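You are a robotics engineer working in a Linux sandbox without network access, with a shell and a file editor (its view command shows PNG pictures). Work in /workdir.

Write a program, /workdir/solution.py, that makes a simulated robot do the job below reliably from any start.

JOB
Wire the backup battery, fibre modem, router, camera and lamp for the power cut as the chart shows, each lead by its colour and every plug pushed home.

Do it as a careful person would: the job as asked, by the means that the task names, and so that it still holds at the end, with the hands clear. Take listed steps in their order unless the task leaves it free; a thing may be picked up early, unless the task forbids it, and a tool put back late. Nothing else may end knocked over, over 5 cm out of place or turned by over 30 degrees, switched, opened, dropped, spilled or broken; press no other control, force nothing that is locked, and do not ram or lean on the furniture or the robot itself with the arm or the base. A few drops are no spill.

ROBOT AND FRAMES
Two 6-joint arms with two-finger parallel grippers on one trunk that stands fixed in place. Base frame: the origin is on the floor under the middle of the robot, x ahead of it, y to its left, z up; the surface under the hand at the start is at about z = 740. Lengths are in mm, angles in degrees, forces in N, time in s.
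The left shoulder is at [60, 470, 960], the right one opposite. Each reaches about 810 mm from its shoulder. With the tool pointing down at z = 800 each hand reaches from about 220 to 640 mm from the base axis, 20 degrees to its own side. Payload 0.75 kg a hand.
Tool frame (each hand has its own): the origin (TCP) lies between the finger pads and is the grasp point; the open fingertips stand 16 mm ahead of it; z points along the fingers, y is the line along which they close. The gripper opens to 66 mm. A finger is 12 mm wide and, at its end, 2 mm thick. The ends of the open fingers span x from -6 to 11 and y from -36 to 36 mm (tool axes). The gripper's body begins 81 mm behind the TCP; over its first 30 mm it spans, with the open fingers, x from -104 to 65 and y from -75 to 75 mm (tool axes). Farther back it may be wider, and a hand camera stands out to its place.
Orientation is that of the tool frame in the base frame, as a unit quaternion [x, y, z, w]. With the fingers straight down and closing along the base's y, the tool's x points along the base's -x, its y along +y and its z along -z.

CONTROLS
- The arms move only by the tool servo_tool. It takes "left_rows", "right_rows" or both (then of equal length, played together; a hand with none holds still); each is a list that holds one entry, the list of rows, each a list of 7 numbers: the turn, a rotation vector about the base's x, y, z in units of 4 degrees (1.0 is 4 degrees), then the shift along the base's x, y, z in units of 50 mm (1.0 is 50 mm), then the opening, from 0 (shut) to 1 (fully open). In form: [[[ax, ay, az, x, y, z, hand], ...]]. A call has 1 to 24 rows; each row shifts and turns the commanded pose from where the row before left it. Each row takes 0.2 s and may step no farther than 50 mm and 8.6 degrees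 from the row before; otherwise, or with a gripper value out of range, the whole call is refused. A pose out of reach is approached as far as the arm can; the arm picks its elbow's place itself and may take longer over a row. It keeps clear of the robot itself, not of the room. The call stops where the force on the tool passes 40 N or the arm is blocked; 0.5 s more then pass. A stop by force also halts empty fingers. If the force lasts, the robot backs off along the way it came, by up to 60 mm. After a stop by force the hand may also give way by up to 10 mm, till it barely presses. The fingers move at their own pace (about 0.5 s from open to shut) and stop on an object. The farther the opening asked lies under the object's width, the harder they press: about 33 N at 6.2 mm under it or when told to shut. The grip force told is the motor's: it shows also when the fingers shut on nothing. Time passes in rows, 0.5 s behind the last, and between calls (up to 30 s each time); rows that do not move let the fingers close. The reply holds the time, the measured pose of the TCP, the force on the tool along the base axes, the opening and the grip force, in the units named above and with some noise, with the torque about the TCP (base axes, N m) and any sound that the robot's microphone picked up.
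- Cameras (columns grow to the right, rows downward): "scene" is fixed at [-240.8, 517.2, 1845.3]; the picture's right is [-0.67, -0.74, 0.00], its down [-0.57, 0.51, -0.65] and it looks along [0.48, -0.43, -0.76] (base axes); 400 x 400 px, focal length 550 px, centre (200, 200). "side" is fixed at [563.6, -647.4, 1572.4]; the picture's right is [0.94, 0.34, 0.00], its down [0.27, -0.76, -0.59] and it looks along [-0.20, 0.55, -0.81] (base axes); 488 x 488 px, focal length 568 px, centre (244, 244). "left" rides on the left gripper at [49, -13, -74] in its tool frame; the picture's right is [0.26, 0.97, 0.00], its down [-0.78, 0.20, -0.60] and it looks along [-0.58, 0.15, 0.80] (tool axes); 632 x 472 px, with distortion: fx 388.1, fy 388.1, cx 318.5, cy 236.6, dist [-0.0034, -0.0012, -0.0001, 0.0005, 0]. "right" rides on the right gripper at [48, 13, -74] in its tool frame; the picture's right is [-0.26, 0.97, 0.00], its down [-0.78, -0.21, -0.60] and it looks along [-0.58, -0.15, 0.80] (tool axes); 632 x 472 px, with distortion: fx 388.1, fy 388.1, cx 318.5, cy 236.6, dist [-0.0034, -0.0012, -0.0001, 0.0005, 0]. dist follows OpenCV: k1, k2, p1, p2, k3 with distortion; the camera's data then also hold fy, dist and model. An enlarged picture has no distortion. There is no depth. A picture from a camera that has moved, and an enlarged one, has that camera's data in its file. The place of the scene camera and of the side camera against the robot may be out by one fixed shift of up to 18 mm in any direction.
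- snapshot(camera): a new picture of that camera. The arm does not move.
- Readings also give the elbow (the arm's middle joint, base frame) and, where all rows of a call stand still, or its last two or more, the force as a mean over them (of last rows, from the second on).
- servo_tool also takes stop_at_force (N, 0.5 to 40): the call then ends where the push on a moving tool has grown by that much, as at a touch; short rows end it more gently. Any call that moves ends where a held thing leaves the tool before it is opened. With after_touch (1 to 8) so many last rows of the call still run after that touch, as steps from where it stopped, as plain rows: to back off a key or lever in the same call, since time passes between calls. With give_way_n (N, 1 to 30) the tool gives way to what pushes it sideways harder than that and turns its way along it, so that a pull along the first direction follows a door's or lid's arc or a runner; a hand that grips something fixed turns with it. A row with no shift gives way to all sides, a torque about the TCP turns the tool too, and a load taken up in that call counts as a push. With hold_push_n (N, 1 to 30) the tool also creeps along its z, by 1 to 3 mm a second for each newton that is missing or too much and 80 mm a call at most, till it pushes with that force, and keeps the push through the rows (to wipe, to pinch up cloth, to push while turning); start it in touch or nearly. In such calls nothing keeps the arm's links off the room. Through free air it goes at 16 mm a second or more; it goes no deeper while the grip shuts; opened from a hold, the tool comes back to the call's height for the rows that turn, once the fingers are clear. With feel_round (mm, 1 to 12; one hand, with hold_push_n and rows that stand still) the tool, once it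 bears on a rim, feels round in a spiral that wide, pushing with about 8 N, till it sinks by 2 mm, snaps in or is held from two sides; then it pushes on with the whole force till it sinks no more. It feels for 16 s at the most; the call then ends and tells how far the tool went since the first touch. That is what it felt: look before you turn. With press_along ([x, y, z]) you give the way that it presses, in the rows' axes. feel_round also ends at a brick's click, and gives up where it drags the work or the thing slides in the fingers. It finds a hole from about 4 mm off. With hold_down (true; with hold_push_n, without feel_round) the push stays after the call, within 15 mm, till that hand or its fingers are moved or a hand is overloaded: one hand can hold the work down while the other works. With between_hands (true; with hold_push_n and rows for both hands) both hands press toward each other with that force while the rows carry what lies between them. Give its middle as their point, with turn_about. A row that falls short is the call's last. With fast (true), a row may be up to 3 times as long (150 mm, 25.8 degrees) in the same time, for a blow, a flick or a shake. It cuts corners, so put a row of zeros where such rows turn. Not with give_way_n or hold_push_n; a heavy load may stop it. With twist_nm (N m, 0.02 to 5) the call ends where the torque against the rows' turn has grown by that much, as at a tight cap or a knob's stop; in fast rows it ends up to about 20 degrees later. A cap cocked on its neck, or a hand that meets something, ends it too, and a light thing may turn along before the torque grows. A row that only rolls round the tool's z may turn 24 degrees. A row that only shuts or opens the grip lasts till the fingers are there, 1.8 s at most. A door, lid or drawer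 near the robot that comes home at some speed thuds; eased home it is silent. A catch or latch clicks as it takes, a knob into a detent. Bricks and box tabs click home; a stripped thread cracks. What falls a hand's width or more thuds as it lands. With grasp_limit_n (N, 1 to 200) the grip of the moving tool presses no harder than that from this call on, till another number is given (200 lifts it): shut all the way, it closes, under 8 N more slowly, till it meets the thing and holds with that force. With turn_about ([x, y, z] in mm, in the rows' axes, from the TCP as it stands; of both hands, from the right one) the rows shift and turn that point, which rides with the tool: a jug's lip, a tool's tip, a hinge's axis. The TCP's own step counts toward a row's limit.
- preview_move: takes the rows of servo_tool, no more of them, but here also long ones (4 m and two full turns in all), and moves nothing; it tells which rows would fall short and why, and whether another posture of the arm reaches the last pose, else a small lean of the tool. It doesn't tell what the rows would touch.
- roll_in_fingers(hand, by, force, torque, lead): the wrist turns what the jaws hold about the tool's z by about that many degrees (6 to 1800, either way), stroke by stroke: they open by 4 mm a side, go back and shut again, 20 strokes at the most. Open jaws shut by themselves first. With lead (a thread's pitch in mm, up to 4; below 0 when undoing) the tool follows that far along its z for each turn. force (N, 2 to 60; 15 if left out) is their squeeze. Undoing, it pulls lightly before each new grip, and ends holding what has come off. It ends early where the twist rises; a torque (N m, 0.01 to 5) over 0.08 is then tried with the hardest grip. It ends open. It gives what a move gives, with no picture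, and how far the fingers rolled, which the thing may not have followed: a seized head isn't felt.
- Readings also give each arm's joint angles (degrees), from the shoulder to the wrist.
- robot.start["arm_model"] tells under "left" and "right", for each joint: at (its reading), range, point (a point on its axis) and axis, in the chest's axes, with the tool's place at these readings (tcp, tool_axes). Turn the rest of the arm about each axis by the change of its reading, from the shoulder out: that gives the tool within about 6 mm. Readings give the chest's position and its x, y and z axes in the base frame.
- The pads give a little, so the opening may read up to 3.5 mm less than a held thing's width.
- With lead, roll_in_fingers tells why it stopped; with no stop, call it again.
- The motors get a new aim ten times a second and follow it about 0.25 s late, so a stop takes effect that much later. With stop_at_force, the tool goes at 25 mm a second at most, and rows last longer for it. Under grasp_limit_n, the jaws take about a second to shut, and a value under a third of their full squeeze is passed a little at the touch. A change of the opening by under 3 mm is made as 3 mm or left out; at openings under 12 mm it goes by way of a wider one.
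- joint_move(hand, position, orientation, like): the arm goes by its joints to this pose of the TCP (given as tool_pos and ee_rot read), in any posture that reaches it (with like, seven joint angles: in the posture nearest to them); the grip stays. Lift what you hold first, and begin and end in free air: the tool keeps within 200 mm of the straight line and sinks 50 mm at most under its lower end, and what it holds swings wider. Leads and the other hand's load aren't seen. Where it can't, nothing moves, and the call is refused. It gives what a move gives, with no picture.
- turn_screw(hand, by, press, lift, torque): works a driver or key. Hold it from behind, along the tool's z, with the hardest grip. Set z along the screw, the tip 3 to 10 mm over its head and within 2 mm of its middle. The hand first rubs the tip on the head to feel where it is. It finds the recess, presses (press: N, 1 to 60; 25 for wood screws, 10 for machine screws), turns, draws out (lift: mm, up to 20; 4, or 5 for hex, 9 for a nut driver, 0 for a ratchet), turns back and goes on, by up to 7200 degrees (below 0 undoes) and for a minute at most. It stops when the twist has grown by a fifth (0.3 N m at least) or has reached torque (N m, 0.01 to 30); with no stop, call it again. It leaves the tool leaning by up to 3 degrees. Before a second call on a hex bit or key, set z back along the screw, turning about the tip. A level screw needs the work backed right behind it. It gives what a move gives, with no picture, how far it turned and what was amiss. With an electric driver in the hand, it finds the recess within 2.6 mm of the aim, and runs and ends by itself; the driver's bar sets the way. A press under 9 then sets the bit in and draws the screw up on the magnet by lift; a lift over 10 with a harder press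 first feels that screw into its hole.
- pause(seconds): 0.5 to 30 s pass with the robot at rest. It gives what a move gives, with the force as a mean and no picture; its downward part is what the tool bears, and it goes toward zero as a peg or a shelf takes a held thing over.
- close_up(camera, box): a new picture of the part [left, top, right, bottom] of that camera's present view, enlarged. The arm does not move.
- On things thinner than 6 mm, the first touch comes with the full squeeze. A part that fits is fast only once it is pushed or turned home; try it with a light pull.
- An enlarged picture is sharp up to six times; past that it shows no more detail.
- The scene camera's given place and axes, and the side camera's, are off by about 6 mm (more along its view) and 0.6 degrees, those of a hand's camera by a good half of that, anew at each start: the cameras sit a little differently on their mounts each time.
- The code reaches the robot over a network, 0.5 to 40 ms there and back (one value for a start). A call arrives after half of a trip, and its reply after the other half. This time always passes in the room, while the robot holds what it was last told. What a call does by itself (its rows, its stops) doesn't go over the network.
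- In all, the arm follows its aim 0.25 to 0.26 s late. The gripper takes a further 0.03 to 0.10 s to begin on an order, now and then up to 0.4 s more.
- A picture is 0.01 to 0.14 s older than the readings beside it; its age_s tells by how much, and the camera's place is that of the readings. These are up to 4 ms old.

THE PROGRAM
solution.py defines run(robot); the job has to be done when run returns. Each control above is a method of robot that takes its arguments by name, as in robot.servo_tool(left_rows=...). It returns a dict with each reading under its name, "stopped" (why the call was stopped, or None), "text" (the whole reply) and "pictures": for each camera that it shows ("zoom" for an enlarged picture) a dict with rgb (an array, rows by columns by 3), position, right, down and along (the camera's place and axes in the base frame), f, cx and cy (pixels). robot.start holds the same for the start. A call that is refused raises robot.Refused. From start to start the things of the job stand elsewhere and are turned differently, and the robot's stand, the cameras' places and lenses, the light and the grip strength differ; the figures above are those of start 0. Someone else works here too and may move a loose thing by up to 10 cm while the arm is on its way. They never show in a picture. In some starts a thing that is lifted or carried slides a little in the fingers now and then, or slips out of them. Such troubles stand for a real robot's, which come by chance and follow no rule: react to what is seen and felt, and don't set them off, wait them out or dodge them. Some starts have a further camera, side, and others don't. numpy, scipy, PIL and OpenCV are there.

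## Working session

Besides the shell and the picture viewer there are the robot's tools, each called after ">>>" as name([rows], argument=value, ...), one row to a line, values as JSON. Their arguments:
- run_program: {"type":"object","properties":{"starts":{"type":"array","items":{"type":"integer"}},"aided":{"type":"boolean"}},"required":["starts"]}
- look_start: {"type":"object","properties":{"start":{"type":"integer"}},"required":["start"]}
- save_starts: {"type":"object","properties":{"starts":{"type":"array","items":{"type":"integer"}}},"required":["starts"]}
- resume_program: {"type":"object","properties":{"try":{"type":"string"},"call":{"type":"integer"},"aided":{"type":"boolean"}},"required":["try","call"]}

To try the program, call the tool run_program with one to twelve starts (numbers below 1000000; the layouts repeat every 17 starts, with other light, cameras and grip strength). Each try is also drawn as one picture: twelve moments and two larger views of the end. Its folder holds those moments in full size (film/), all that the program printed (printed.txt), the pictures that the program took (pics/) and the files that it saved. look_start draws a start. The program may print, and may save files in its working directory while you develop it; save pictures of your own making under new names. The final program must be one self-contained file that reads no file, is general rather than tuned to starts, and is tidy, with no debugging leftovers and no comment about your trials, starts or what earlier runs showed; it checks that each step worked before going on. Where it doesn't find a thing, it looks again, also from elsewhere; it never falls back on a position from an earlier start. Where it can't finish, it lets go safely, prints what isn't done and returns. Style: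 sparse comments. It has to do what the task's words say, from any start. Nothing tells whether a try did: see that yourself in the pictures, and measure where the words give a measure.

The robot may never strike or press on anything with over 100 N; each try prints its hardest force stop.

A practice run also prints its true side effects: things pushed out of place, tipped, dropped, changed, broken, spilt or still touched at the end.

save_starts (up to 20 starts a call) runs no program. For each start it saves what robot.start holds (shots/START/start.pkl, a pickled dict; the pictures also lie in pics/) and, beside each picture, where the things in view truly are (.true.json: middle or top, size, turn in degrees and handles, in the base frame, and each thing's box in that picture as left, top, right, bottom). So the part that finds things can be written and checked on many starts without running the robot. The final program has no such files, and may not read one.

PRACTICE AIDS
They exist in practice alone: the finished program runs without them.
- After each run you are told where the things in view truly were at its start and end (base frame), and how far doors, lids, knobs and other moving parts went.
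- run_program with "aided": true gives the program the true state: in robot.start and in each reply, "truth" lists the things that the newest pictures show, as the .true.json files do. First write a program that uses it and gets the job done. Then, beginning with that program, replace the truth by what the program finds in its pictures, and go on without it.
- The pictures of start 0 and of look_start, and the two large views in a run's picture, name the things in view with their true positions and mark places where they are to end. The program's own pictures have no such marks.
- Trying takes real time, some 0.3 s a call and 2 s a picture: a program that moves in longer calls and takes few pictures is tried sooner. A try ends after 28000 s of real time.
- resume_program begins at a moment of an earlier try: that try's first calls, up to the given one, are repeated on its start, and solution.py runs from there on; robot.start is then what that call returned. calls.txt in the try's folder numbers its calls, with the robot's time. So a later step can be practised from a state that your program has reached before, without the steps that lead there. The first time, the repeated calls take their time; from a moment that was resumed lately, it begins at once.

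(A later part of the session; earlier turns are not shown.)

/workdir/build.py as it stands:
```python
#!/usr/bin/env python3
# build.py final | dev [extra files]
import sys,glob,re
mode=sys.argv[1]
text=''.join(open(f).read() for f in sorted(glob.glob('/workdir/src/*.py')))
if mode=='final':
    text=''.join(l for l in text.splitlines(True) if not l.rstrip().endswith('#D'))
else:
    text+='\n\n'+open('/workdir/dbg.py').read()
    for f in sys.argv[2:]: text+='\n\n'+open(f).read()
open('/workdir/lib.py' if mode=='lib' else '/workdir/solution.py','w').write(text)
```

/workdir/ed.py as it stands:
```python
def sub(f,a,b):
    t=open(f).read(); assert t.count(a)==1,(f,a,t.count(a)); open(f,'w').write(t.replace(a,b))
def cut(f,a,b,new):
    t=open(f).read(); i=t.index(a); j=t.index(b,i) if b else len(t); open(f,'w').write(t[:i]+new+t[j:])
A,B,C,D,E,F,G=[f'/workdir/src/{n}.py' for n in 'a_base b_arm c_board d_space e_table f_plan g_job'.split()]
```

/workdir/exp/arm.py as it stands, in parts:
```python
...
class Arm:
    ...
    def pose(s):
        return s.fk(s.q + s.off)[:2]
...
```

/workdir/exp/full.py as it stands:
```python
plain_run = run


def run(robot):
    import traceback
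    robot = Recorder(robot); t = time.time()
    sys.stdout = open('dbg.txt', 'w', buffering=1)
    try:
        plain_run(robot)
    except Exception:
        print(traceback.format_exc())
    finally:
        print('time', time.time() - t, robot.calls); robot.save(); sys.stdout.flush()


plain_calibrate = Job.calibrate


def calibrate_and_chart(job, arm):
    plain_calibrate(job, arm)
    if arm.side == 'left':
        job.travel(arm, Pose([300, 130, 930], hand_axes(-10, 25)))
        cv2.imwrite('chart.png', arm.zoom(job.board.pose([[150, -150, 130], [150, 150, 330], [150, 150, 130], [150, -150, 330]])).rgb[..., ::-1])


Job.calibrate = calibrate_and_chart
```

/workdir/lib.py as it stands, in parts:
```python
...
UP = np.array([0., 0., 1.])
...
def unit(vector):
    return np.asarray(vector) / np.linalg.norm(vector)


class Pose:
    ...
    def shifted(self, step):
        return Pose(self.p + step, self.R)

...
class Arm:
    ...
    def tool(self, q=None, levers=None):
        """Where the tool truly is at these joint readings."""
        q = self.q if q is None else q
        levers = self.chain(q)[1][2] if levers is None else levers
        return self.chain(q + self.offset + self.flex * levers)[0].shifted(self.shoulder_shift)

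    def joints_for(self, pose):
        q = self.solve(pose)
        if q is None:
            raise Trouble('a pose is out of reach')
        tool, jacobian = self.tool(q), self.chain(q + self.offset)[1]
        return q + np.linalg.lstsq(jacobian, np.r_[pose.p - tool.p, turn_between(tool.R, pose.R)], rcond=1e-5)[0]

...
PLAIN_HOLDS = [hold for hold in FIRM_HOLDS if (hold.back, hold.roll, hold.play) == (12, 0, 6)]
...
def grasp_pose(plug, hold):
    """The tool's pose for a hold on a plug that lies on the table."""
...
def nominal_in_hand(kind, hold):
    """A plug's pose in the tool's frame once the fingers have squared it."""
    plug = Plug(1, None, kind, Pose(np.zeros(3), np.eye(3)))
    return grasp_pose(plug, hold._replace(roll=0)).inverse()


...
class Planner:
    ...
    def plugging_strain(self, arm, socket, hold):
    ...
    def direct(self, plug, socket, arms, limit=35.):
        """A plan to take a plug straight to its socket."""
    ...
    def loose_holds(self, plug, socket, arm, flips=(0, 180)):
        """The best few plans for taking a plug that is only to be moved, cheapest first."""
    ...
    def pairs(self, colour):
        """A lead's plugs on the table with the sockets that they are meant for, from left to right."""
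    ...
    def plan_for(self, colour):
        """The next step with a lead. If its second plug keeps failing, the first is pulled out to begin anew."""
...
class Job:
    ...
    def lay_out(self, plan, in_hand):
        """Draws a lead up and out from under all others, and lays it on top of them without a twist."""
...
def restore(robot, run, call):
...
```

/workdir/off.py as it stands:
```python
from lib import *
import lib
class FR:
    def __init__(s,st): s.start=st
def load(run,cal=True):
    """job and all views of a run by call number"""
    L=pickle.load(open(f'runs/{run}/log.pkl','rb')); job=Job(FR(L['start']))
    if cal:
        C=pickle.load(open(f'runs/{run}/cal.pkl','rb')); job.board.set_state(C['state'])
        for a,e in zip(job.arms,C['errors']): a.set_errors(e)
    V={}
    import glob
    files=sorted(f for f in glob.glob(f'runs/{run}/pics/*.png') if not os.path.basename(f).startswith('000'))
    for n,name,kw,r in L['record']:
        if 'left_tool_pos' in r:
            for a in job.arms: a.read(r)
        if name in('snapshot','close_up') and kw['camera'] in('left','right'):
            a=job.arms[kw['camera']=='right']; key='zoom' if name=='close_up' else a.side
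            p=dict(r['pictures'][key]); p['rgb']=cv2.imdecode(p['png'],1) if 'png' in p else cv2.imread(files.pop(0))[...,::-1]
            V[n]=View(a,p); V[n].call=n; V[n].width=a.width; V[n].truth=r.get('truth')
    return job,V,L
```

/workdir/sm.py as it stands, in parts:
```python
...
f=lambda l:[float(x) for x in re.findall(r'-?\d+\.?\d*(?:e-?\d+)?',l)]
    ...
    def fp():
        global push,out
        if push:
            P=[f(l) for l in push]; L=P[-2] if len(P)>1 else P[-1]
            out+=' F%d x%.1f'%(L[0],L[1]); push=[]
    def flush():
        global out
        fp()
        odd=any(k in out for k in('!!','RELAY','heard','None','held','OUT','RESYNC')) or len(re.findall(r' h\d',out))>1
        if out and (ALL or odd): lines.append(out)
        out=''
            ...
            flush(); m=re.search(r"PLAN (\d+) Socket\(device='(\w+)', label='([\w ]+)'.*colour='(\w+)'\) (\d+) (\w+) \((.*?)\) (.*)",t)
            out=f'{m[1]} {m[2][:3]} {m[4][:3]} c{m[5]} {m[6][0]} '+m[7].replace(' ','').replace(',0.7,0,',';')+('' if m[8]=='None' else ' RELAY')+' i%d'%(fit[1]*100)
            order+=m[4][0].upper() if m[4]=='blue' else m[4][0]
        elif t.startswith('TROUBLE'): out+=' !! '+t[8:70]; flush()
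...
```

```bash
cd /workdir && (python3 t32.py 021_start28 021_start27 021_start30 > v/t1.txt 2>&1 & python3 t32.py 021_start33 021_start37 021_start35 > v/t2.txt 2>&1; wait); cat v/t1.txt v/t2.txt | cut -c1-200
```

```text
021_start28 [ 442. -144.]
  yel n2 free1 t4 c51 l FIB 30,10,0,0.3,0,6 spot [-156.   59.] -46 foot [-140.  360.] up[0 0 0 0] down[0 0 0 0] off7
  red n2 free0 t3 c24 r BAC 12,30,0,0.7,0,6 spot [-170.  202.] 90 foot [-110. -320.] up[0 0 0 0] down[ 0  0 15  0] off11
  bla n2 free1 t2  None
  blu n2 free1 t0 c10 r CAM 12,25,0,0.7,0,6
  whi n2 free0 t4 c46 r BAC 12,10,-15,4.3,0,6 spot [-110.  166.] 90 foot [-110. -260.] up[0 0 0 0] down[0 0 0 0] off0
  gre n2 free0 t3 c12 r BAC 12,10,0,0.7,0,6 spot [-100.   95.] 90 foot [-120. -380.] up[0 0 0 0] down[ 0  0 30 15] off0
021_start27 [ 539. -146.]
  yel n2 free1 t0 c17 l FIB 16,20,0,0.7,0,6
  red n2 free1 t0 c7 l FIB 12,25,0,0.7,0,6
  bla n2 free1 t0 c15 r BAC 12,25,0,0.7,0,3
  blu n2 free1 t0 c7 r CAM 12,25,0,0.7,0,6
  whi n2 free1 t1 c9 r CAM 12,25,0,0.7,0,6
  gre n2 free1 t0 c16 r BAC 12,25,0,0.7,0,3
021_start30 [ 491. -142.]
  yel n2 free1 t1 c48 l FIB 30,10,0,0.3,0,6 spot [-166.   57.] -46 foot [-170.  360.] up[0 0 0 0] down[0 0 0 0] off5
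  red n2 free0 t1 c12 r BAC 12,10,0,0.7,0,6 spot [-190.  222.] 90 foot [-210. -300.] up[0 0 0 0] down[30  0 15  0] off5
  bla n2 free1 t1 c8 r ROU 12,35,0,0.7,0,6
  blu n2 free1 t0 c9 r ROU 12,25,0,0.7,0,6
  whi n2 free0 t2 c16 r BAC 30,10,-15,0.3,0,6 spot [-170.  126.] 90 foot [-210. -300.] up[0 0 0 0] down[ 0  0 15 15] off0
  gre n2 free0 t1 c4 r BAC 12,10,0,0.7,0,6 spot [-160.   55.] 90 foot [-160. -420.] up[0 0 0 0] down[ 0  0 30 30] off0
021_start33 [535. -93.]
  yel n2 free0 t1 c30 l FIB 30,30,-15,0.3,0,6 spot [-111.    8.] -71 foot [-170.  360.] up[0 0 0 0] down[0 0 0 0] off102
  red n2 free0 t1 c31 r BAC 12,30,0,0.7,0,3 spot [-158.  178.] 88 foot [-140. -340.] up[ 0  0  0 15] down[0 0 0 0] off3
  bla n2 free1 t0 c9 r BAC 12,25,0,0.7,0,6
  blu n2 free1 t0 c3 r CAM 12,25,0,0.7,0,6
  whi n2 free0 t1 c19 r BAC 30,10,-15,0.3,0,3 spot [-120.   66.] 90 foot [-140. -360.] up[0 0 0 0] down[ 0  0  0 15] off0
  gre n2 free1 t0 c4 r BAC 12,25,0,0.7,0,6
021_start37 [545. -88.]
  yel n2 free0 t1 c26 l FIB 30,30,-15,0.3,0,6 spot [-173.    3.] -73 foot [-170.  360.] up[0 0 0 0] down[0 0 0 0] off97
  red n2 free1 t0 c6 l FIB 12,25,0,0.7,0,6
  bla n2 free1 t1 c17 r BAC 18,10,0,0.7,0,6 spot [-180.  169.] 90 foot [-180. -260.] up[0 0 0 0] down[0 0 0 0] off3
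  blu n2 free1 t0 c8 r CAM 12,25,0,0.7,0,6
  whi n2 free1 t1 c15 r BAC 12,40,0,0.7,0,6
  gre n2 free1 t1 c16 r LAM 12,30,0,0.7,0,6
021_start35 [495. -43.]
  yel n2 free1 t0 c18 l FIB 12,25,0,0.7,0,6
  red n2 free1 t0 c2 l FIB 12,25,0,0.7,0,6
  bla n2 free0 t1 c33 l ROU 12,30,0,0.7,0,6 spot [-137.  -42.] -77 foot [-170.  360.] up[0 0 0 0] down[0 0 0 0] off50
  blu n2 free1 t0 c8 r CAM 12,25,0,0.7,0,6
  whi n2 free1 t1 c2 r CAM 12,25,0,0.7,0,6
  gre n2 free1 t0 c10 r BAC 12,25,0,0.7,0,6
```

```bash
cd /workdir && cat > t35.py <<'EOF'
from off import *
import glob,io,contextlib
class R:
    start=None; calls=0
    def pause(s,**k): pass
def first(run):
    ck=sorted(int(f.split('ck')[-1][:-4]) for f in glob.glob(f'runs/{run}/ck*.pkl'))[0]
    return restore(R(),run,ck)[0]
job=first('021_start28'); pl=job.planner
for plug,socket in pl.pairs('black'):
    print(socket.device,plug.pose.p,plug.pose.yaw, pl.direct(plug,socket,job.arms,100) and pl.direct(plug,socket,job.arms,100)[::3])
    for arm in job.arms:
        print(' ',arm.side,[round(pl.plugging_strain(arm,socket,h),1) for h in PLAIN_HOLDS],[(round(p.cost),tuple(p.hold)) for p in pl.loose_holds(plug,socket,arm)][:2])
job=first('021_start33'); pl=job.planner; plan=pl.plan_for('yellow')
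arm=plan.arm; ih=nominal_in_hand(plan.plug.kind,plan.hold); arm.width=6
arm.q=arm.joints_for(grasp_pose(plan.plug,plan.hold).shifted(UP*60))
def follow(path,arm=arm):
    T=[arm.tool(q) for q in path]; a,b=T[0].p,T[-1].p; d=unit(b-a)
    print(len(path),max(np.linalg.norm(np.cross(t.p-a,d)) for t in T).round(),np.degrees(path[-1]).round(),b.round()); arm.q=path[-1]
arm.follow=follow; job.active=arm
job.lay_out(plan,ih)
EOF
python3 t35.py
```

```text
ROUTER [ 170.76 -454.65  742.75] 83.7307123225249 None
  left [np.float64(1.8), np.float64(4.3), np.float64(1.5), inf, np.float64(1.1), np.float64(0.7), np.float64(0.3)] []
  right [np.float64(1.8), np.float64(5.2), np.float64(1.5), inf, np.float64(1.1), np.float64(0.7), np.float64(0.3)] []
BACKUP [ 168.19 -520.57  742.8 ] -90.26928542515982 None
  left [inf, inf, inf, inf, inf, inf, inf] []
  right [np.float64(1.8), inf, np.float64(1.5), inf, np.float64(1.1), np.float64(0.7), np.float64(0.3)] []
   lead yellow 0 [(0.78, 'network', -55.0, 307.0, 96), (0.74, 'network', -33.0, -79.0, -84)]
   dangle [-140.  307.  170.] 63 20 (0, 0, 0, 0)
9 0.0 [ 54.  29.  88. -40.  89. 131.] [399. 222. 925.]
   dangle [-140.  307.  255.] 18 45 (0, 0, 0, 0)
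10 0.0 [ 63.   9. 118. -80.  73. 127.] [ 397.  214. 1013.]
   dangle [-140.  307.  395.] -18 60 (0, 0, 0, 0)
14 0.0 [  52.  -19.  130. -114.   39.  127.] [ 392.  214. 1153.]
   dangle [-170.  360.  396.] -90 70 (0, 0, 0, 0)
63 102.0 [  -1.   -4.  122.  101.   93. -116.] [ 365.  272. 1153.]
   dangle [-167.  340.  341.] -90 70 (0, 0, 0, 0)
6 0.0 [   3.    3.  126.  103.   92. -127.] [ 368.  252. 1098.]
   dangle [-150.  241.  303.] -90 55 (0, 0, 0, 0)
9 0.0 [  19.    7.  117.  100.   68. -122.] [ 385.  148. 1060.]
   dangle [-134.  149.  234.] -90 40 (0, 0, 0, 0)
10 0.0 [  33.   19.  103.   92.   49. -114.] [400.  52. 991.]
   dangle [-123.   81.  144.] -90 22 (0, 0, 0, 0)
10 0.0 [ 42.  35.  84.  67.  37. -89.] [412. -22. 899.]
```

```bash
cd /workdir && python3 - <<'EOF'
from ed import *
sub('sm.py',"""+('' if m[8]=='None' else ' RELAY')+' i%d'%(fit[1]*100)
            order+=m[4][0].upper() if m[4]=='blue' else m[4][0]""","""+('' if m[8]=='None' else ' UNPLUG' if 'UNPLUG' in m[8] else ' LAY' if 'LAY' in m[8] else ' RELAY')+' i%d'%(fit[1]*100)
            order+=(m[4][0].upper() if m[4]=='blue' else m[4][0])+('' if m[8]=='None' else '^' if 'UNPLUG' in m[8] else '~' if 'LAY' in m[8] else "'")""")
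sub('sm.py',"""            P=[f(l) for l in push]; L=P[-2] if len(P)>1 else P[-1]
            out+=' F%d x%.1f'%(L[0],L[1]); push=[]""","""            P=[f(l) for l in push]; L=max(P,key=lambda p:p[0]); M=min(P,key=lambda p:p[0])
            out+=(' F%d x%.1f'%(L[0],L[1]) if L[0]>0 else '')+(' pull%d'%M[0] if M[0]<0 else ''); push=[]""")
sub('sm.py',"('!!','RELAY','heard','None','held','OUT','RESYNC')","('!!','LAY','UNPLUG','heard','None','held','OUT','RESYNC','pull')")
EOF
./build.py dev exp/full.py
```

```text
(no output)
```

>>> run_program(starts=[34,36,38,45,46,47])

```text
start 34: the program ran to its end; ended at 2348 s after 1643 calls; force stops 2, the hardest at 43 N; side effects: none; picture: runs/025_start34/film.png
truly, at the start (base frame, mm): yellow lead middle [422.0, 44.0, 743.0]; yellow plug middle [397.0, 228.0, 746.0], turned 7.0 degrees; yellow plug middle [463.0, -135.0, 746.0], turned -160.0 degrees; white lead middle [426.0, -112.0, 743.0]; white plug middle [401.0, 89.0, 745.0], turned 8.0 degrees; white plug middle [454.0, -309.0, 744.0], turned -171.0 degrees; black lead middle [361.0, -13.0, 743.0]; black plug middle [346.0, 189.0, 746.0], turned 4.0 degrees; black plug middle [372.0, -216.0, 746.0], turned -176.0 degrees; green lead middle [321.0, -222.0, 743.0]; green plug middle [322.0, 4.0, 745.0], turned 0.0 degrees; green plug middle [318.0, -447.0, 744.0], turned 180.0 degrees; red lead middle [286.0, 9.0, 743.0]; red plug middle [280.0, 257.0, 746.0], turned 1.0 degrees; red plug middle [269.0, -238.0, 746.0], turned 169.0 degrees; blue lead middle [299.0, -136.0, 743.0]
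truly, at the end (base frame, mm): yellow lead middle [387.0, 227.0, 760.0]; yellow plug middle [479.0, 298.0, 780.0], turned -90.0 degrees; yellow plug middle [479.0, 161.0, 780.0], turned -89.0 degrees; white lead middle [394.0, -138.0, 780.0]; white plug middle [463.0, -45.0, 770.0], turned -60.0 degrees; white plug middle [475.0, -278.0, 780.0], turned -108.0 degrees; black lead middle [397.0, -14.0, 786.0]; black plug middle [477.0, 114.0, 780.0], turned -87.0 degrees; black plug middle [477.0, -62.0, 779.0], turned -79.0 degrees; green lead middle [372.0, -269.0, 763.0]; green plug middle [477.0, -154.0, 780.0], turned -90.0 degrees; green plug middle [476.0, -377.0, 779.0], turned -92.0 degrees; red lead middle [365.0, 119.0, 763.0]; red plug middle [477.0, 252.0, 779.0], turned -90.0 degrees; red plug middle [477.0, -16.0, 780.0], turned -90.0 degrees; blue lead middle [397.0, -113.0, 788.0]

start 36: the program ran to its end; ended at 2455 s after 1607 calls; force stops 2, the hardest at 41 N; side effects: none; picture: runs/025_start36/film.png
truly, at the start (base frame, mm): yellow lead middle [436.0, 79.0, 744.0]; yellow plug middle [415.0, 263.0, 746.0], turned 7.0 degrees; yellow plug middle [449.0, -106.0, 748.0], turned -177.0 degrees; white lead middle [459.0, -144.0, 743.0]; white plug middle [457.0, 58.0, 745.0], turned -3.0 degrees; white plug middle [466.0, -344.0, 744.0], turned -177.0 degrees; black lead middle [377.0, 99.0, 743.0]; black plug middle [381.0, 303.0, 746.0], turned -1.0 degrees; black plug middle [375.0, -104.0, 746.0], turned -177.0 degrees; green lead middle [402.0, -127.0, 743.0]; green plug middle [377.0, 98.0, 749.0], turned 7.0 degrees; green plug middle [421.0, -351.0, 744.0], turned -176.0 degrees; red lead middle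 [324.0, 19.0, 743.0]; red plug middle [286.0, 265.0, 746.0], turned 8.0 degrees; red plug middle [385.0, -220.0, 746.0], turned -154.0 degrees; blue lead middle [369.0, -71.0, 743.0]
truly, at the end (base frame, mm): yellow lead middle [388.0, 244.0, 767.0]; yellow plug middle [479.0, 161.0, 780.0], turned -90.0 degrees; yellow plug middle [479.0, 298.0, 780.0], turned -91.0 degrees; white lead middle [379.0, -192.0, 764.0]; white plug middle [477.0, -108.0, 780.0], turned -90.0 degrees; white plug middle [477.0, -282.0, 779.0], turned -93.0 degrees; black lead middle [378.0, 28.0, 760.0]; black plug middle [477.0, -62.0, 780.0], turned -90.0 degrees; black plug middle [477.0, 115.0, 780.0], turned -90.0 degrees; green lead middle [371.0, -282.0, 766.0]; green plug middle [475.0, -156.0, 781.0], turned -84.0 degrees; green plug middle [477.0, -377.0, 780.0], turned -93.0 degrees; red lead middle [364.0, 114.0, 759.0]; red plug middle [478.0, -16.0, 780.0], turned -90.0 degrees; red plug middle [478.0, 252.0, 780.0], turned -89.0 degrees; blue lead middle [362.0, -83.0, 758.0]

start 38: the program ran to its end; ended at 1492 s after 1031 calls; force stops 2, the hardest at 40 N; side effects: none; picture: runs/025_start38/film.png
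truly, at the start (base frame, mm): yellow lead middle [402.0, 75.0, 746.0]; yellow plug middle [450.0, 247.0, 746.0], turned -2.0 degrees; yellow plug middle [289.0, -65.0, 748.0], turned 130.0 degrees; white lead middle [431.0, -110.0, 744.0]; white plug middle [458.0, 88.0, 748.0], turned 0.0 degrees; white plug middle [387.0, -304.0, 744.0], turned 172.0 degrees; black lead middle [451.0, -43.0, 745.0]; black plug middle [457.0, 157.0, 746.0], turned 4.0 degrees; black plug middle [413.0, -242.0, 746.0], turned 170.0 degrees; green lead middle [376.0, -143.0, 743.0]; green plug middle [390.0, 83.0, 745.0], turned -4.0 degrees; green plug middle [360.0, -367.0, 744.0], turned 176.0 degrees; red lead middle [304.0, 10.0, 743.0]; red plug middle [317.0, 258.0, 746.0], turned -3.0 degrees; red plug middle [288.0, -239.0, 746.0], turned 177.0 degrees; blue lead middle [315.0, -82.0, 743.0]
truly, at the end (base frame, mm): yellow lead middle [385.0, 225.0, 761.0]; yellow plug middle [479.0, 161.0, 780.0], turned -91.0 degrees; yellow plug middle [479.0, 298.0, 780.0], turned -90.0 degrees; white lead middle [379.0, -195.0, 762.0]; white plug middle [477.0, -108.0, 780.0], turned 90.0 degrees; white plug middle [477.0, -283.0, 780.0], turned 89.0 degrees; black lead middle [379.0, 17.0, 760.0]; black plug middle [477.0, -62.0, 779.0], turned -93.0 degrees; black plug middle [477.0, 115.0, 780.0], turned -90.0 degrees; green lead middle [372.0, -266.0, 759.0]; green plug middle [477.0, -154.0, 780.0], turned -89.0 degrees; green plug middle [477.0, -378.0, 780.0], turned -90.0 degrees; red lead middle [364.0, 116.0, 759.0]; red plug middle [476.0, 252.0, 780.0], turned -91.0 degrees; red plug middle [478.0, -16.0, 780.0], turned -90.0 degrees; blue lead middle [360.0, -87.0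, 758.0]

start 45: the program ran to its end; ended at 3077 s after 1900 calls; force stops 0; side effects: wj green lead a is still touched; picture: runs/025_start45/film.png
truly, at the start (base frame, mm): yellow lead middle [390.0, -30.0, 744.0]; yellow plug middle [392.0, 154.0, 746.0], turned -5.0 degrees; yellow plug middle [425.0, -210.0, 747.0], turned -160.0 degrees; white lead middle [403.0, -324.0, 743.0]; white plug middle [407.0, -122.0, 745.0], turned 1.0 degrees; white plug middle [396.0, -523.0, 744.0], turned 179.0 degrees; black lead middle [309.0, -91.0, 746.0]; black plug middle [345.0, 105.0, 746.0], turned -19.0 degrees; black plug middle [329.0, -291.0, 746.0], turned -168.0 degrees; green lead middle [305.0, -269.0, 743.0]; green plug middle [349.0, -47.0, 745.0], turned -14.0 degrees; green plug middle [267.0, -490.0, 744.0], turned 173.0 degrees; red lead middle [306.0, -36.0, 743.0]; red plug middle [261.0, 209.0, 746.0], turned 11.0 degrees; red plug middle [362.0, -278.0, 746.0], turned -169.0 degrees; blue lead middle [293.0, -126.0, 744.0]
truly, at the end (base frame, mm): yellow lead middle [335.0, 128.0, 761.0]; yellow plug middle [429.0, 61.0, 780.0], turned -90.0 degrees; yellow plug middle [429.0, 198.0, 780.0], turned -90.0 degrees; white lead middle [334.0, -276.0, 766.0]; white plug middle [427.0, -208.0, 780.0], turned -89.0 degrees; white plug middle [427.0, -382.0, 780.0], turned -95.0 degrees; black lead middle [328.0, -74.0, 762.0]; black plug middle [427.0, -162.0, 780.0], turned -90.0 degrees; black plug middle [427.0, 15.0, 780.0], turned -90.0 degrees; green lead middle [259.0, -211.0, 764.0]; green plug middle [305.0, -18.0, 835.0], turned -23.0 degrees; green plug middle [288.0, -420.0, 745.0], turned -164.0 degrees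; red lead middle [314.0, 12.0, 757.0]; red plug middle [428.0, -116.0, 780.0], turned -89.0 degrees; red plug middle [427.0, 152.0, 780.0], turned -90.0 degrees; blue lead middle [311.0, -192.0, 761.0]

start 46: the program ran to its end; ended at 1754 s after 1137 calls; force stops 1, the hardest at 40 N; side effects: none; picture: runs/025_start46/film.png
truly, at the start (base frame, mm): yellow lead middle [490.0, 189.0, 743.0]; yellow plug middle [474.0, 373.0, 746.0], turned 5.0 degrees; yellow plug middle [504.0, 4.0, 746.0], turned -175.0 degrees; white lead middle [473.0, -22.0, 743.0]; white plug middle [445.0, 178.0, 745.0], turned 9.0 degrees; white plug middle [498.0, -220.0, 744.0], turned -172.0 degrees; black lead middle [439.0, 67.0, 747.0]; black plug middle [495.0, 262.0, 746.0], turned -15.0 degrees; black plug middle [382.0, -127.0, 746.0], turned 169.0 degrees; green lead middle [461.0, -105.0, 743.0]; green plug middle [443.0, 120.0, 745.0], turned 10.0 degrees; green plug middle [471.0, -329.0, 744.0], turned -176.0 degrees; red lead middle [436.0, 95.0, 745.0]; red plug middle [382.0, 337.0, 746.0], turned 11.0 degrees; red plug middle [475.0, -149.0, 746.0], turned 176.0 degrees; blue lead middle [302.0, -75.0, 743.0]
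truly, at the end (base frame, mm): yellow lead middle [435.0, 279.0, 762.0]; yellow plug middle [529.0, 211.0, 780.0], turned -90.0 degrees; yellow plug middle [529.0, 348.0, 780.0], turned -90.0 degrees; white lead middle [430.0, -145.0, 759.0]; white plug middle [527.0, -58.0, 780.0], turned -90.0 degrees; white plug middle [526.0, -233.0, 779.0], turned -90.0 degrees; black lead middle [428.0, 77.0, 763.0]; black plug middle [527.0, 165.0, 780.0], turned 90.0 degrees; black plug middle [527.0, -12.0, 780.0], turned 89.0 degrees; green lead middle [422.0, -214.0, 758.0]; green plug middle [527.0, -104.0, 780.0], turned -89.0 degrees; green plug middle [527.0, -327.0, 779.0], turned -92.0 degrees; red lead middle [414.0, 170.0, 757.0]; red plug middle [527.0, 34.0, 779.0], turned -90.0 degrees; red plug middle [527.0, 302.0, 779.0], turned -89.0 degrees; blue lead middle [409.0, -36.0, 758.0]

start 47: the program ran to its end; ended at 2846 s after 1802 calls; force stops 2, the hardest at 40 N; side effects: none; picture: runs/025_start47/film.png
truly, at the start (base frame, mm): yellow lead middle [444.0, -15.0, 743.0]; yellow plug middle [452.0, 169.0, 746.0], turned -5.0 degrees; yellow plug middle [456.0, -199.0, 746.0], turned -171.0 degrees; white lead middle [441.0, -231.0, 743.0]; white plug middle [467.0, -31.0, 745.0], turned -10.0 degrees; white plug middle [423.0, -430.0, 744.0], turned 177.0 degrees; black lead middle [396.0, -130.0, 743.0]; black plug middle [340.0, 65.0, 746.0], turned 16.0 degrees; black plug middle [449.0, -327.0, 746.0], turned -165.0 degrees; green lead middle [330.0, -331.0, 743.0]; green plug middle [338.0, -105.0, 745.0], turned -2.0 degrees; green plug middle [321.0, -555.0, 744.0], turned -178.0 degrees; red lead middle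 [264.0, -85.0, 743.0]; red plug middle [291.0, -332.0, 746.0], turned -174.0 degrees; blue lead middle [295.0, -199.0, 743.0]; blue plug middle [253.0, 67.0, 746.0], turned 8.0 degrees
truly, at the end (base frame, mm): yellow lead middle [385.0, 129.0, 761.0]; yellow plug middle [479.0, 61.0, 780.0], turned -90.0 degrees; yellow plug middle [479.0, 198.0, 780.0], turned -90.0 degrees; white lead middle [379.0, -295.0, 767.0]; white plug middle [477.0, -208.0, 780.0], turned 90.0 degrees; white plug middle [477.0, -383.0, 781.0], turned 90.0 degrees; black lead middle [379.0, -80.0, 761.0]; black plug middle [477.0, 15.0, 779.0], turned -92.0 degrees; black plug middle [477.0, -162.0, 780.0], turned -90.0 degrees; green lead middle [373.0, -366.0, 758.0]; green plug middle [477.0, -254.0, 780.0], turned -90.0 degrees; green plug middle [477.0, -478.0, 780.0], turned -90.0 degrees; red lead middle [365.0, 18.0, 759.0]; red plug middle [478.0, 152.0, 780.0], turned -90.0 degrees; red plug middle [478.0, -116.0, 780.0], turned -90.0 degrees; blue lead middle [359.0, -187.0, 757.0]
```

```bash
cd /workdir && python3 sm.py 025 | cut -c1-170
```

```text
== 025_start34 yyww'wb~bb^bbbggBBrrw^w~ t3344 calls 1643 gaps -1.0..1.6
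   275 CAM whi c15 r 30,10,15,0.3,0,6 RELAY i83 p75 g5.3
   369 BAC bla c11 r 12,30,0;6 LAY i56 p51 g10.3
   416 ROU bla c8 l 16,20,0;6 i61 p62 g10.6 h100 s0.2* F22 x11.6 !! 474 no loose plug can be taken
    !! 489 no loose plug can be taken
    !! 504 no loose plug can be taken
   519 ROU bla c15 l 12,25,0;6 UNPLUG i70 p70 g10.8 heard: pop pull-22 None:FIBRE9V None:ROUTER12V None:ROUTERLAN None:BACKUP9V None:BACKUP12V None:BACKUPUSBB None:CAMERA
   690 BAC bla c10 r 12,25,0;3 i50 p50 g10.8 h14 !! 706 the black plug has slipped
   1026 BAC red c2 r 12,25,0;6 i84 p77 g10.3 h96 s0.9* F20 x4.4 held-up RESYNC
   1087 FIB red c2 l 12,25,0;6 i96 p73 g10.3 h100 s0.9* F20 x9.6 None:CAMERA5V !! 1171 no loose plug can be taken
    !! 1186 no loose plug can be taken
    !! 1201 no loose plug can be taken
   1216 BAC whi c5 r 12,25,0;6 UNPLUG i40 p40 g15.8 heard: pop pull-28 !! 1238 the right arm was held up: stopped in row 9 (right hand):
    RESYNC !! 1252 the right arm was held up: stopped in row 3 (right hand):
    RESYNC None:CAMERA5V None:BACKUPUSBA
   1302 BAC whi c25 r 30,10,-15,0.3,0,6 LAY i83 p73 g5.8 heard: thud !! 1315 the right arm was held up: stopped in row 7 (right hand):
    RESYNC !! 1334 no loose plug can be taken
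    !! 1349 no loose plug can be taken
    !! 1364 no loose plug can be taken
    !! 1379 no loose plug can be taken
    None:CAMERA5V None:BACKUPUSBA !! 1428 no loose plug can be taken
    !! 1453 the white plug is no longer where it was
    !! 1469 no loose plug can be taken
    !! 1493 the white plug is no longer where it was
    !! 1508 no loose plug can be taken
    !! 1523 no loose plug can be taken
    !! 1548 the white plug is no longer where it was
    !! 1564 no loose plug can be taken
    !! 1587 the white plug is no longer where it was
    !! 1602 no loose plug can be taken
    !! 1617 no loose plug can be taken
    !! 1642 the white plug is no longer where it was
   not done: the white plug for BACKUP USB A
   not done: the white plug for CAMERA 5V
== 025_start36 w~wwwy~yyg~ggB~gB~B~B~B~B~BB'Bb~b~bbr~rr t3620 calls 1607 gaps -1.1..0.9
   86 BAC whi c24 r 42,10,-15,0,0,6 LAY i96 p91 g3.0
   190 BAC whi c3 r 12,25,0;6 i72 p75 g15.8 h100 !! 206 the white plug has slipped
   233 BAC whi c8 r 16,20,0;6 i78 p62 g15.8 h97 s0.4 F12 x0.0 pull-4 h100 s1.0 s0.5* F26 x8.4
   325 FIB yel c7 l 12,10,0;6 LAY i87 p82 g12.9
   496 BAC gre c20 r 18,30,0;6 LAY i79 p97 g15.8
   663 CAM blu c26 r 42,10,0,0,0,3 LAY i69 p69 g1.7 heard: pop !! 675 the right arm was held up: stopped in row 8 (right hand): 
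    RESYNC None:LAMP5V None:CAMERALAN None:BACKUP12V None:BACKUP9V None:ROUTERLAN None:ROUTER12V None:FIBRE9V
   813 CAM blu c33 r 12,30,0,4.3,0,6 LAY i68 p33 g10.9 !! 823 the fingers did not shut on the sides of the blue plug
   845 ROU blu c29 r 12,30,-15;6 LAY i64 p65 g10.9 !! 855 the fingers did not shut on the sides of the blue plug
   875 CAM blu c47 r 30,10,0,0.3,0,6 LAY i69 p53 g10.6 !! 885 the fingers did not shut on the sides of the blue plug
   906 ROU blu c38 r 18,30,0;6 LAY i64 p56 g10.9 !! 916 the fingers did not shut on the sides of the blue plug
    None:CAMERALAN None:BACKUP12V None:BACKUP9V None:ROUTERLAN None:ROUTER12V None:FIBRE9V
   986 CAM blu c64 r 42,30,0,0,0,6 LAY i63 p54 g2.3
   1093 ROU blu c17 l 12,10,0,0.7,180,6 RELAY i94 p79 g12.9
   1202 ROU bla c22 l 12,10,0;6 LAY i39 p33 g10.6 !! 1214 the left arm was held up: stopped in row 5 (left hand): t
    RESYNC
   1252 BAC bla c28 r 12,10,0,4.3,0,6 LAY i33 p54 g10.6
   1421 BAC red c25 r 12,10,0;3 LAY i79 p72 g10.6
   1468 BAC red c2 r 12,25,0;6 i85 p84 g10.6 h89 s0.3* F20 x6.8 held-up RESYNC
== 025_start38 b~bby~yywwg~ggBBrr t2252 calls 1031 gaps -1.1..0.9
   85 BAC bla c31 r 12,10,0;3 LAY i69 p54 g10.5
   249 FIB yel c32 l 30,10,0,0.3,0,6 LAY i85 p74 g5.4
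   353 ROU yel c25 l 12,25,0;6 i75 p75 g12.9 h77 s1.0 s0.1 F26 x11.1 held-up pull-19 h77 s0.2 F24 x10.3 held-up pull-16 h85 s0.7* F16 x13.3 RESYNC
   619 BAC gre c9 r 18,30,0;6 LAY i100 p53 g16.0
== 025_start45 w~w~w~w~w~wwy~yyr~rrw'w'w'w^wg~ggb~bbB~BBwg^g t5044 calls 1901 gaps -1.2..0.9
   98 BAC whi c44 r 12,10,-15,4.3,0,6 LAY i80 p71 g0.0 !! 108 the fingers did not shut on the sides of the white plug
   128 CAM whi c55 r 12,10,15;6 LAY i85 p82 g12.1
   175 CAM whi c48 r 12,10,0;6 LAY i81 p81 g11.8
   223 BAC whi c32 r 5,30,0;6 LAY i82 p77 g15.8 heard: thud !! 235 the right arm was held up: stopped in row 5 (right hand): 
    RESYNC
   257 BAC whi c49 r 18,30,0;6 LAY i82 p80 g15.8
   362 CAM whi c23 r 16,15,0;6 i81 p81 g11.8 h77 s1.5 s0.5 F12 x0.6 pull-4 h87 s1.8 s0.7* F14 x5.6
   459 ROU yel c62 r 12,10,0;6 LAY i75 p57 g13.0
   621 BAC red c27 r 30,10,0,0.3,0,6 LAY i86 p89 g5.6
   732 BAC red c33 r 12,25,0;3 i74 p68 g10.8 heard: pop h91 s1.1 s0.5* F18 x10.5 None:LAMP5V None:CAMERA5V None:CAMERALAN None:BACKUPUSBB None:BACKUP12V None:ROUTERLAN No
   858 CAM whi c9 r 12,-10,0;6 RELAY i63 p55 g8.1 !! 871 the fingers did not shut on the sides of the white plug
   891 CAM whi c15 r 18,10,0,0.7,180,6 RELAY i66 !! 894 the white plug is not where it was
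   922 CAM whi c15 r 5,-10,0;6 RELAY i56 p27 g7.8 !! 935 the fingers did not shut on the sides of the white plug
   952 BAC whi c41 r 12,25,0;6 UNPLUG i27 p27 g16.1 heard: pop pull-22 heard: thud None:LAMP5V None:CAMERA5V None:CAMERALAN None:BACKUPUSBB None:BACKUPUSBA None:BACKUP12V
   1122 BAC gre c21 r 30,10,0,0.3,0,6 LAY i83 p71 g5.3
   1294 BAC bla c19 r 12,10,0;3 LAY i63 p52 g10.5
   1342 ROU bla c2 r 12,25,0;6 i68 p67 g10.8 h100 s0.7* F16 x11.6 !! 1397 no loose plug can be taken
    !! 1412 no loose plug can be taken
   1489 CAM blu c23 r 12,30,0,4.3,0,6 LAY i65 p65 g13.0
   1659 CAM whi c11 r 16,20,0;6 i81 p68 g12.1 h79 s1.0 s1.2 s0.9* F18 x6.8 None:LAMP5V !! 1758 no loose plug can be taken
    !! 1773 no loose plug can be taken
    !! 1788 no loose plug can be taken
   1803 BAC gre c12 r 12,25,0;6 UNPLUG i86 p86 g15.8 heard: pop pull-22 heard: pop None:LAMP5V None:BACKUPUSBB
   Traceback (most recent call last):
   File "solution.py", line 1673, in run
   File "solution.py", line 1549, in run
   File "solution.py", line 1523, in wire
   File "solution.py", line 1502, in next_step
   File "solution.py", line 1323, in carry
   File "solution.py", line 1131, in travel
   File "solution.py", line 284, in follow
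   File "solution.py", line 263, in send
   File "solution.py", line 1576, in call
   if self.calls > CALL_CAP: raise RuntimeError('call cap')
   RuntimeError: call cap
== 025_start46 y~yyw~w~wwg~g~ggb~bbr~rrBB t2461 calls 1137 gaps -2.1..0.8
   87 FIB yel c10 l 12,10,0;6 LAY i86 p85 g12.9
   193 ROU yel c2 l 12,25,0;6 i87 p79 g12.9 h97 s0.8* F22 x10.3 held-up RESYNC
   255 CAM whi c44 r 12,30,15;6 LAY i81 p71 g12.6
   305 BAC whi c6 r 12,10,0;6 LAY i76 p70 g16.0
   475 BAC gre c28 r 12,30,-15,4.3,0,6 LAY i100 p94 g0.0 !! 485 the fingers did not shut on the sides of the green plug
   506 BAC gre c35 r 18,30,-15;6 LAY i100 p100 g16.5
   681 BAC bla c15 l 12,30,15;6 LAY i69 p60 g10.6
   850 FIB red c30 l 12,10,0;6 LAY i94 p92 g10.4
== 025_start47 w~w~www~w~w~w~w~w~b~bby~yyg~g~ggB~BBrrw~ww t3983 calls 1802 gaps -1.0..1.0
   86 BAC whi c14 r 12,10,-30;6 LAY i81 p73 g0.0 !! 96 the fingers did not shut on the sides of the white plug
   116 BAC whi c37 r 42,10,-30,0,0,6 LAY i82 p80 g2.7
   171 BAC whi c4 r 16,25,0;6 i40 !! 173 the white plug is not where it was
    !! 198 the white plug is no longer where it was
   222 CAM whi c7 r 16,20,0;6 i47 p25 g7.8 !! 232 the fingers did not shut on the sides of the white plug
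   260 BAC whi c42 r 5,-10,0;6 LAY i36 !! 262 the white plug is not where it was
    None:LAMP5V None:CAMERA5V None:CAMERALAN None:BACKUPUSBB None:BACKUPUSBA None:BACKUP12V None:BACKUP9V None:ROUTERLAN None:ROUTER12V None:ROUTERWAN None:FIBRE9V None:F
   358 CAM whi c53 r 12,30,0;6 LAY i43 p37 g7.8 !! 368 the fingers did not shut on the sides of the white plug
    None:LAMP5V None:CAMERA5V None:CAMERALAN None:BACKUPUSBB None:BACKUPUSBA None:BACKUP12V None:BACKUP9V None:ROUTERLAN None:ROUTER12V None:ROUTERWAN None:FIBRE9V None:F
   488 CAM whi c63 r 18,10,0;6 LAY i71 p31 g8.9 !! 498 the fingers did not shut on the sides of the white plug
    None:LAMP5V None:CAMERA5V None:CAMERALAN None:BACKUPUSBB None:BACKUPUSBA None:BACKUP12V None:BACKUP9V None:ROUTERLAN None:ROUTER12V None:ROUTERWAN None:FIBRE9V None:F
   597 BAC whi c70 r 12,30,0;6 LAY i33 !! 599 the white plug is not where it was
   624 CAM whi c79 r 5,30,0;6 LAY i44 p30 g7.8 !! 634 the fingers did not shut on the sides of the white plug
    None:LAMP5V None:CAMERA5V None:CAMERALAN None:BACKUPUSBB None:BACKUPUSBA None:BACKUP12V None:BACKUP9V None:ROUTERLAN None:ROUTER12V None:ROUTERWAN None:FIBRE9V None:F
   734 BAC whi c82 r 42,-10,0,0,0,6 LAY i32 !! 736 the white plug is not where it was
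   754 ROU bla c7 r 12,30,0;6 LAY i78 p70 g10.5
   934 FIB yel c35 l 12,30,0;6 LAY i88 p79 g13.0
   1104 BAC gre c7 r 12,10,0;6 LAY i60 p61 g15.9 !! 1117 the right arm was held up: stopped in row 2 (right hand):
    RESYNC
   1145 BAC gre c19 r 18,30,0;6 LAY i87 p40 g15.9
   1312 CAM blu c14 r 30,10,0,0.3,0,6 LAY i85 p77 g5.7
   1358 ROU blu c2 r 12,25,0;6 i89 p89 g13.0 h83 s0.2 F24 x10.1 held-up pull-16 h90 s0.6* F22 x13.9 RESYNC
   1632 BAC whi c94 r 18,10,0;6 LAY i78 p78 g15.9
```

```bash
cd /workdir && cat mp.py gp.py gf.py; ls runs/025_start34/map*.png | sed 's/.*map//;s/.png//' | tr '\n' ' '; sed -n '/^PLAN 369/,/^PLAN 690/p' runs/025_start34/dbg.txt | grep -v "^   fit\|push" | cut -c1-190 | head -70
```

```text
import sys,glob,cv2,numpy as np
# mp.py cols scale run:i,j,k ... maps by index (negative allowed) or by call (c123)
cols,sc=int(sys.argv[1]),float(sys.argv[2]); ims=[]
for a in sys.argv[3:]:
    run,idx=a.split(':'); fs=sorted(glob.glob(f'runs/{run}/map*.png'))
    for i in idx.split(','):
        f=[f for f in fs if int(f[-8:-4])<=int(i[1:])][-1] if i[0]=='c' else fs[int(i)]
        im=cv2.resize(cv2.imread(f)[:250,40:-40],None,fx=sc,fy=sc,interpolation=cv2.INTER_AREA); cv2.putText(im,run.split('start')[1]+':'+f[-8:-4],(3,im.shape[0]-5),0,.45,(255,255,255)); ims.append(cv2.copyMakeBorder(im,0,2,0,2,0))
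while len(ims)%cols: ims.append(ims[0]*0)
cv2.imwrite('v/a.png',np.vstack([np.hstack(ims[i:i+cols]) for i in range(0,len(ims),cols)]))
import sys,pickle,cv2,numpy as np
# gp.py run cols scale calls...   montage of the pictures of these calls (or a range a-b)
run,cols,sc=sys.argv[1],int(sys.argv[2]),float(sys.argv[3])
L=pickle.load(open(f'runs/{run}/log.pkl','rb')); want=set()
for a in sys.argv[4:]:
    lo,hi=(a.split('-')*2)[:2]; want|=set(range(int(lo),int(hi)+1))
ims=[]
for n,name,kw,r in L['record']:
    if n in want and r.get('pictures'):
        for k,p in r['pictures'].items():
            im=cv2.imdecode(p['png'],1)[::-1,::-1,::-1]; im=(255*(im/255.)**.75).astype('u1')
            im=cv2.resize(im,(int(632*sc),int(472*sc)),interpolation=cv2.INTER_AREA); cv2.putText(im,f'{n} {kw["camera"]}',(4,14),0,.5,(0,255,255)); ims.append(im)
while len(ims)%cols: ims.append(ims[0]*0)
cv2.imwrite('v/a.png',np.vstack([np.hstack(ims[i:i+cols]) for i in range(0,len(ims),cols)]))
import sys,re,cv2,numpy as np
# gf.py run:call[,call..] ...  montage of fit pictures by call number
ims=[]
for a in sys.argv[1:]:
    run,calls=a.split(':'); calls=set(calls.split(',')); k=0; L=[l for l in open(f'runs/{run}/dbg.txt')]
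    for i,l in enumerate(L):
        if l.startswith('   fit '):
            n=int(l.split()[2][1])
            if l.split()[1] in calls:
                print(run,l.strip())
                for j in range(k,k+n):
                    p=cv2.imread(f'runs/{run}/fits{j//16}.jpg'); r,c=divmod(j%16,4); ims.append(p[r*280:r*280+280,c*320:c*320+320])
            k+=n
while len(ims)%4: ims.append(ims[0]*0)
cv2.imwrite('v/a.png',np.vstack([np.hstack(ims[i:i+4]) for i in range(0,len(ims),4)]))
0082 0143 0202 0272 0310 0366 0414 0474 0489 0504 0519 0626 0681 0729 0790 0849 0907 0964 1023 1085 1171 1186 1201 1216 1300 1334 1349 1364 1379 1428 1443 1469 1484 1508 1523 1538 1564 1579 1602 1617 1632 PLAN 369 Socket(device='BACKUP', label='12V', y=23, kind='barrel', colour='black') 11 right (12, 30, 0, 0.7, 0, 6) [-129.26  127.52    6.  ] [-130. -300.    6.] LAY
   at grasp [-0.27  0.22 -0.66] [ 0.49 -0.28  0.8 ]
   grip 10.3 12
   plug at [-117.63 -185.86    6.64] in hand [-8.04 -0.   20.1 ]
   dangle [-148. -186.  170.] -59 20 (0, 0, 0, 0)
   dangle [-148. -186.  294.] -15 45 (0, 0, 0, 0)
   dangle [-148. -186.  434.] 20 60 (0, 0, 0, 0)
   dangle [-130. -300.  435.] 90 70 (0, 0, 0, 0)
   dangle [-130. -277.  378.] 90 70 (0, 0, 0, 0)
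   dangle [-130. -166.  336.] 90 55 (0, 0, 0, 0)
   dangle [-130.  -62.  259.] 90 40 (0, 0, 0, 0)
   dangle [-129.   15.  160.] 90 22 (0, 0, 0, 0)
CHECKPOINT 414
   lead black 0 [(0.93, 'barrel', -130.0, 129.0, 90), (0.86, 'barrel', -156.0, -302.0, -90)]
PLAN 416 Socket(device='ROUTER', label='12V', y=0, kind='barrel', colour='black') 8 left (16, 20, 0, 0.7, 0, 6) None
   at grasp [ 0.33 -0.87 -2.31] [ 0.23 -0.11 -0.12]
   grip 10.6 12
   plug at [-129.23  127.89    7.2 ] in hand [-13.24   0.    20.92]
   held 1.0 [ 0.41 -0.19 -0.34] [-0.07  1.31 -0.44]
   socket [-0.   -0.08 -0.26] 10.6
CHECKPOINT 432
   settled 0.2232152313556278 [-1.54  0.15 -0.16] [-0.28 -0.04  0.04]
  NOTE 454 705.9 None ['heard: snap']
   gap -0.4456718895787431 ROUTER 12V
CHECKPOINT 474
   lead black 0 []
TROUBLE 474 no loose plug can be taken
CHECKPOINT 489
   lead black 1 []
TROUBLE 489 no loose plug can be taken
CHECKPOINT 504
   lead black 2 []
TROUBLE 504 no loose plug can be taken
CHECKPOINT 519
   lead black 3 []
PLAN 519 Socket(device='ROUTER', label='12V', y=0, kind='barrel', colour='black') 15 left (12, 25, 0, 0.7, 0, 6) UNPLUG [-116.74  -42.48    6.  ] [-170.  360.    6.]
   at grasp [ 0.05 -0.36 -0.7 ] [-0.07 -0.02 -0.53]
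   grip 10.8 12
  NOTE 535 806.5 None ['heard: pop']
   dangle [-140.  158.  170.] -14 20 (0, 0, 0, 0)
   dangle [-140.  158.  294.] -36 45 (0, 0, 0, 0)
   dangle [-140.  158.  434.] -54 60 (0, 0, 0, -15)
   dangle [-170.  360.  435.] -90 70 (0, 0, 0, 0)
   dangle [-167.  337.  378.] -90 70 (0, 0, 0, 0)
   dangle [-152.  227.  336.] -90 55 (0, 0, 0, 0)
   dangle [-139.  124.  259.] -90 40 (0, 0, 0, 0)
   dangle [-129.   48.  160.] -90 22 (0, 0, 0, 0)
   gap -0.5164270778492671 FIBRE LAN
   gap None FIBRE 9V
   gap 0.07279429989194292 ROUTER WAN
   gap None ROUTER 12V
   gap None ROUTER LAN
   gap None BACKUP 9V
   gap None BACKUP 12V
   gap -0.046757070273992174 BACKUP USB A
   gap None BACKUP USB B
   gap None CAMERA LAN
   gap 0.2959631174715811 CAMERA 5V
   gap None LAMP 5V
CHECKPOINT 626
   lead black 0 [(0.84, 'barrel', -201.0, 375.0, 96), (0.91, 'barrel', -117.0, -45.0, -78)]
PLAN 628 Socket(device='ROUTER', label='12V', y=0, kind='barrel', colour='black') 2 left (12, 25, 0, 0.7, 0, 6) None
   at grasp [ 0.23  0.07 -1.01] [-0.48  0.05 -0.68]
   grip 10.6 12
   plug at [-199.63  376.74    6.56] in hand [-8.74 -0.   19.34]
   held 1.0 [ 0.26 -0.07 -0.1 ] [-0.07  0.97 -0.3 ]
   socket [ 0.   -0.04 -0.12] 10.3
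CHECKPOINT 644
   settled 0.6430827941565214 [-1.96  0.3  -0.57] [-0.15  0.2  -0.05]
  NOTE 661 988.9 None ['heard: snap']
```

```bash
cd /workdir && python3 mp.py 2 0.9 025_start34:c82,c272,c310,c366,c414,c474,c626,c681,c1085,c1171,c1300,c1334
```

```text
(no output)
```

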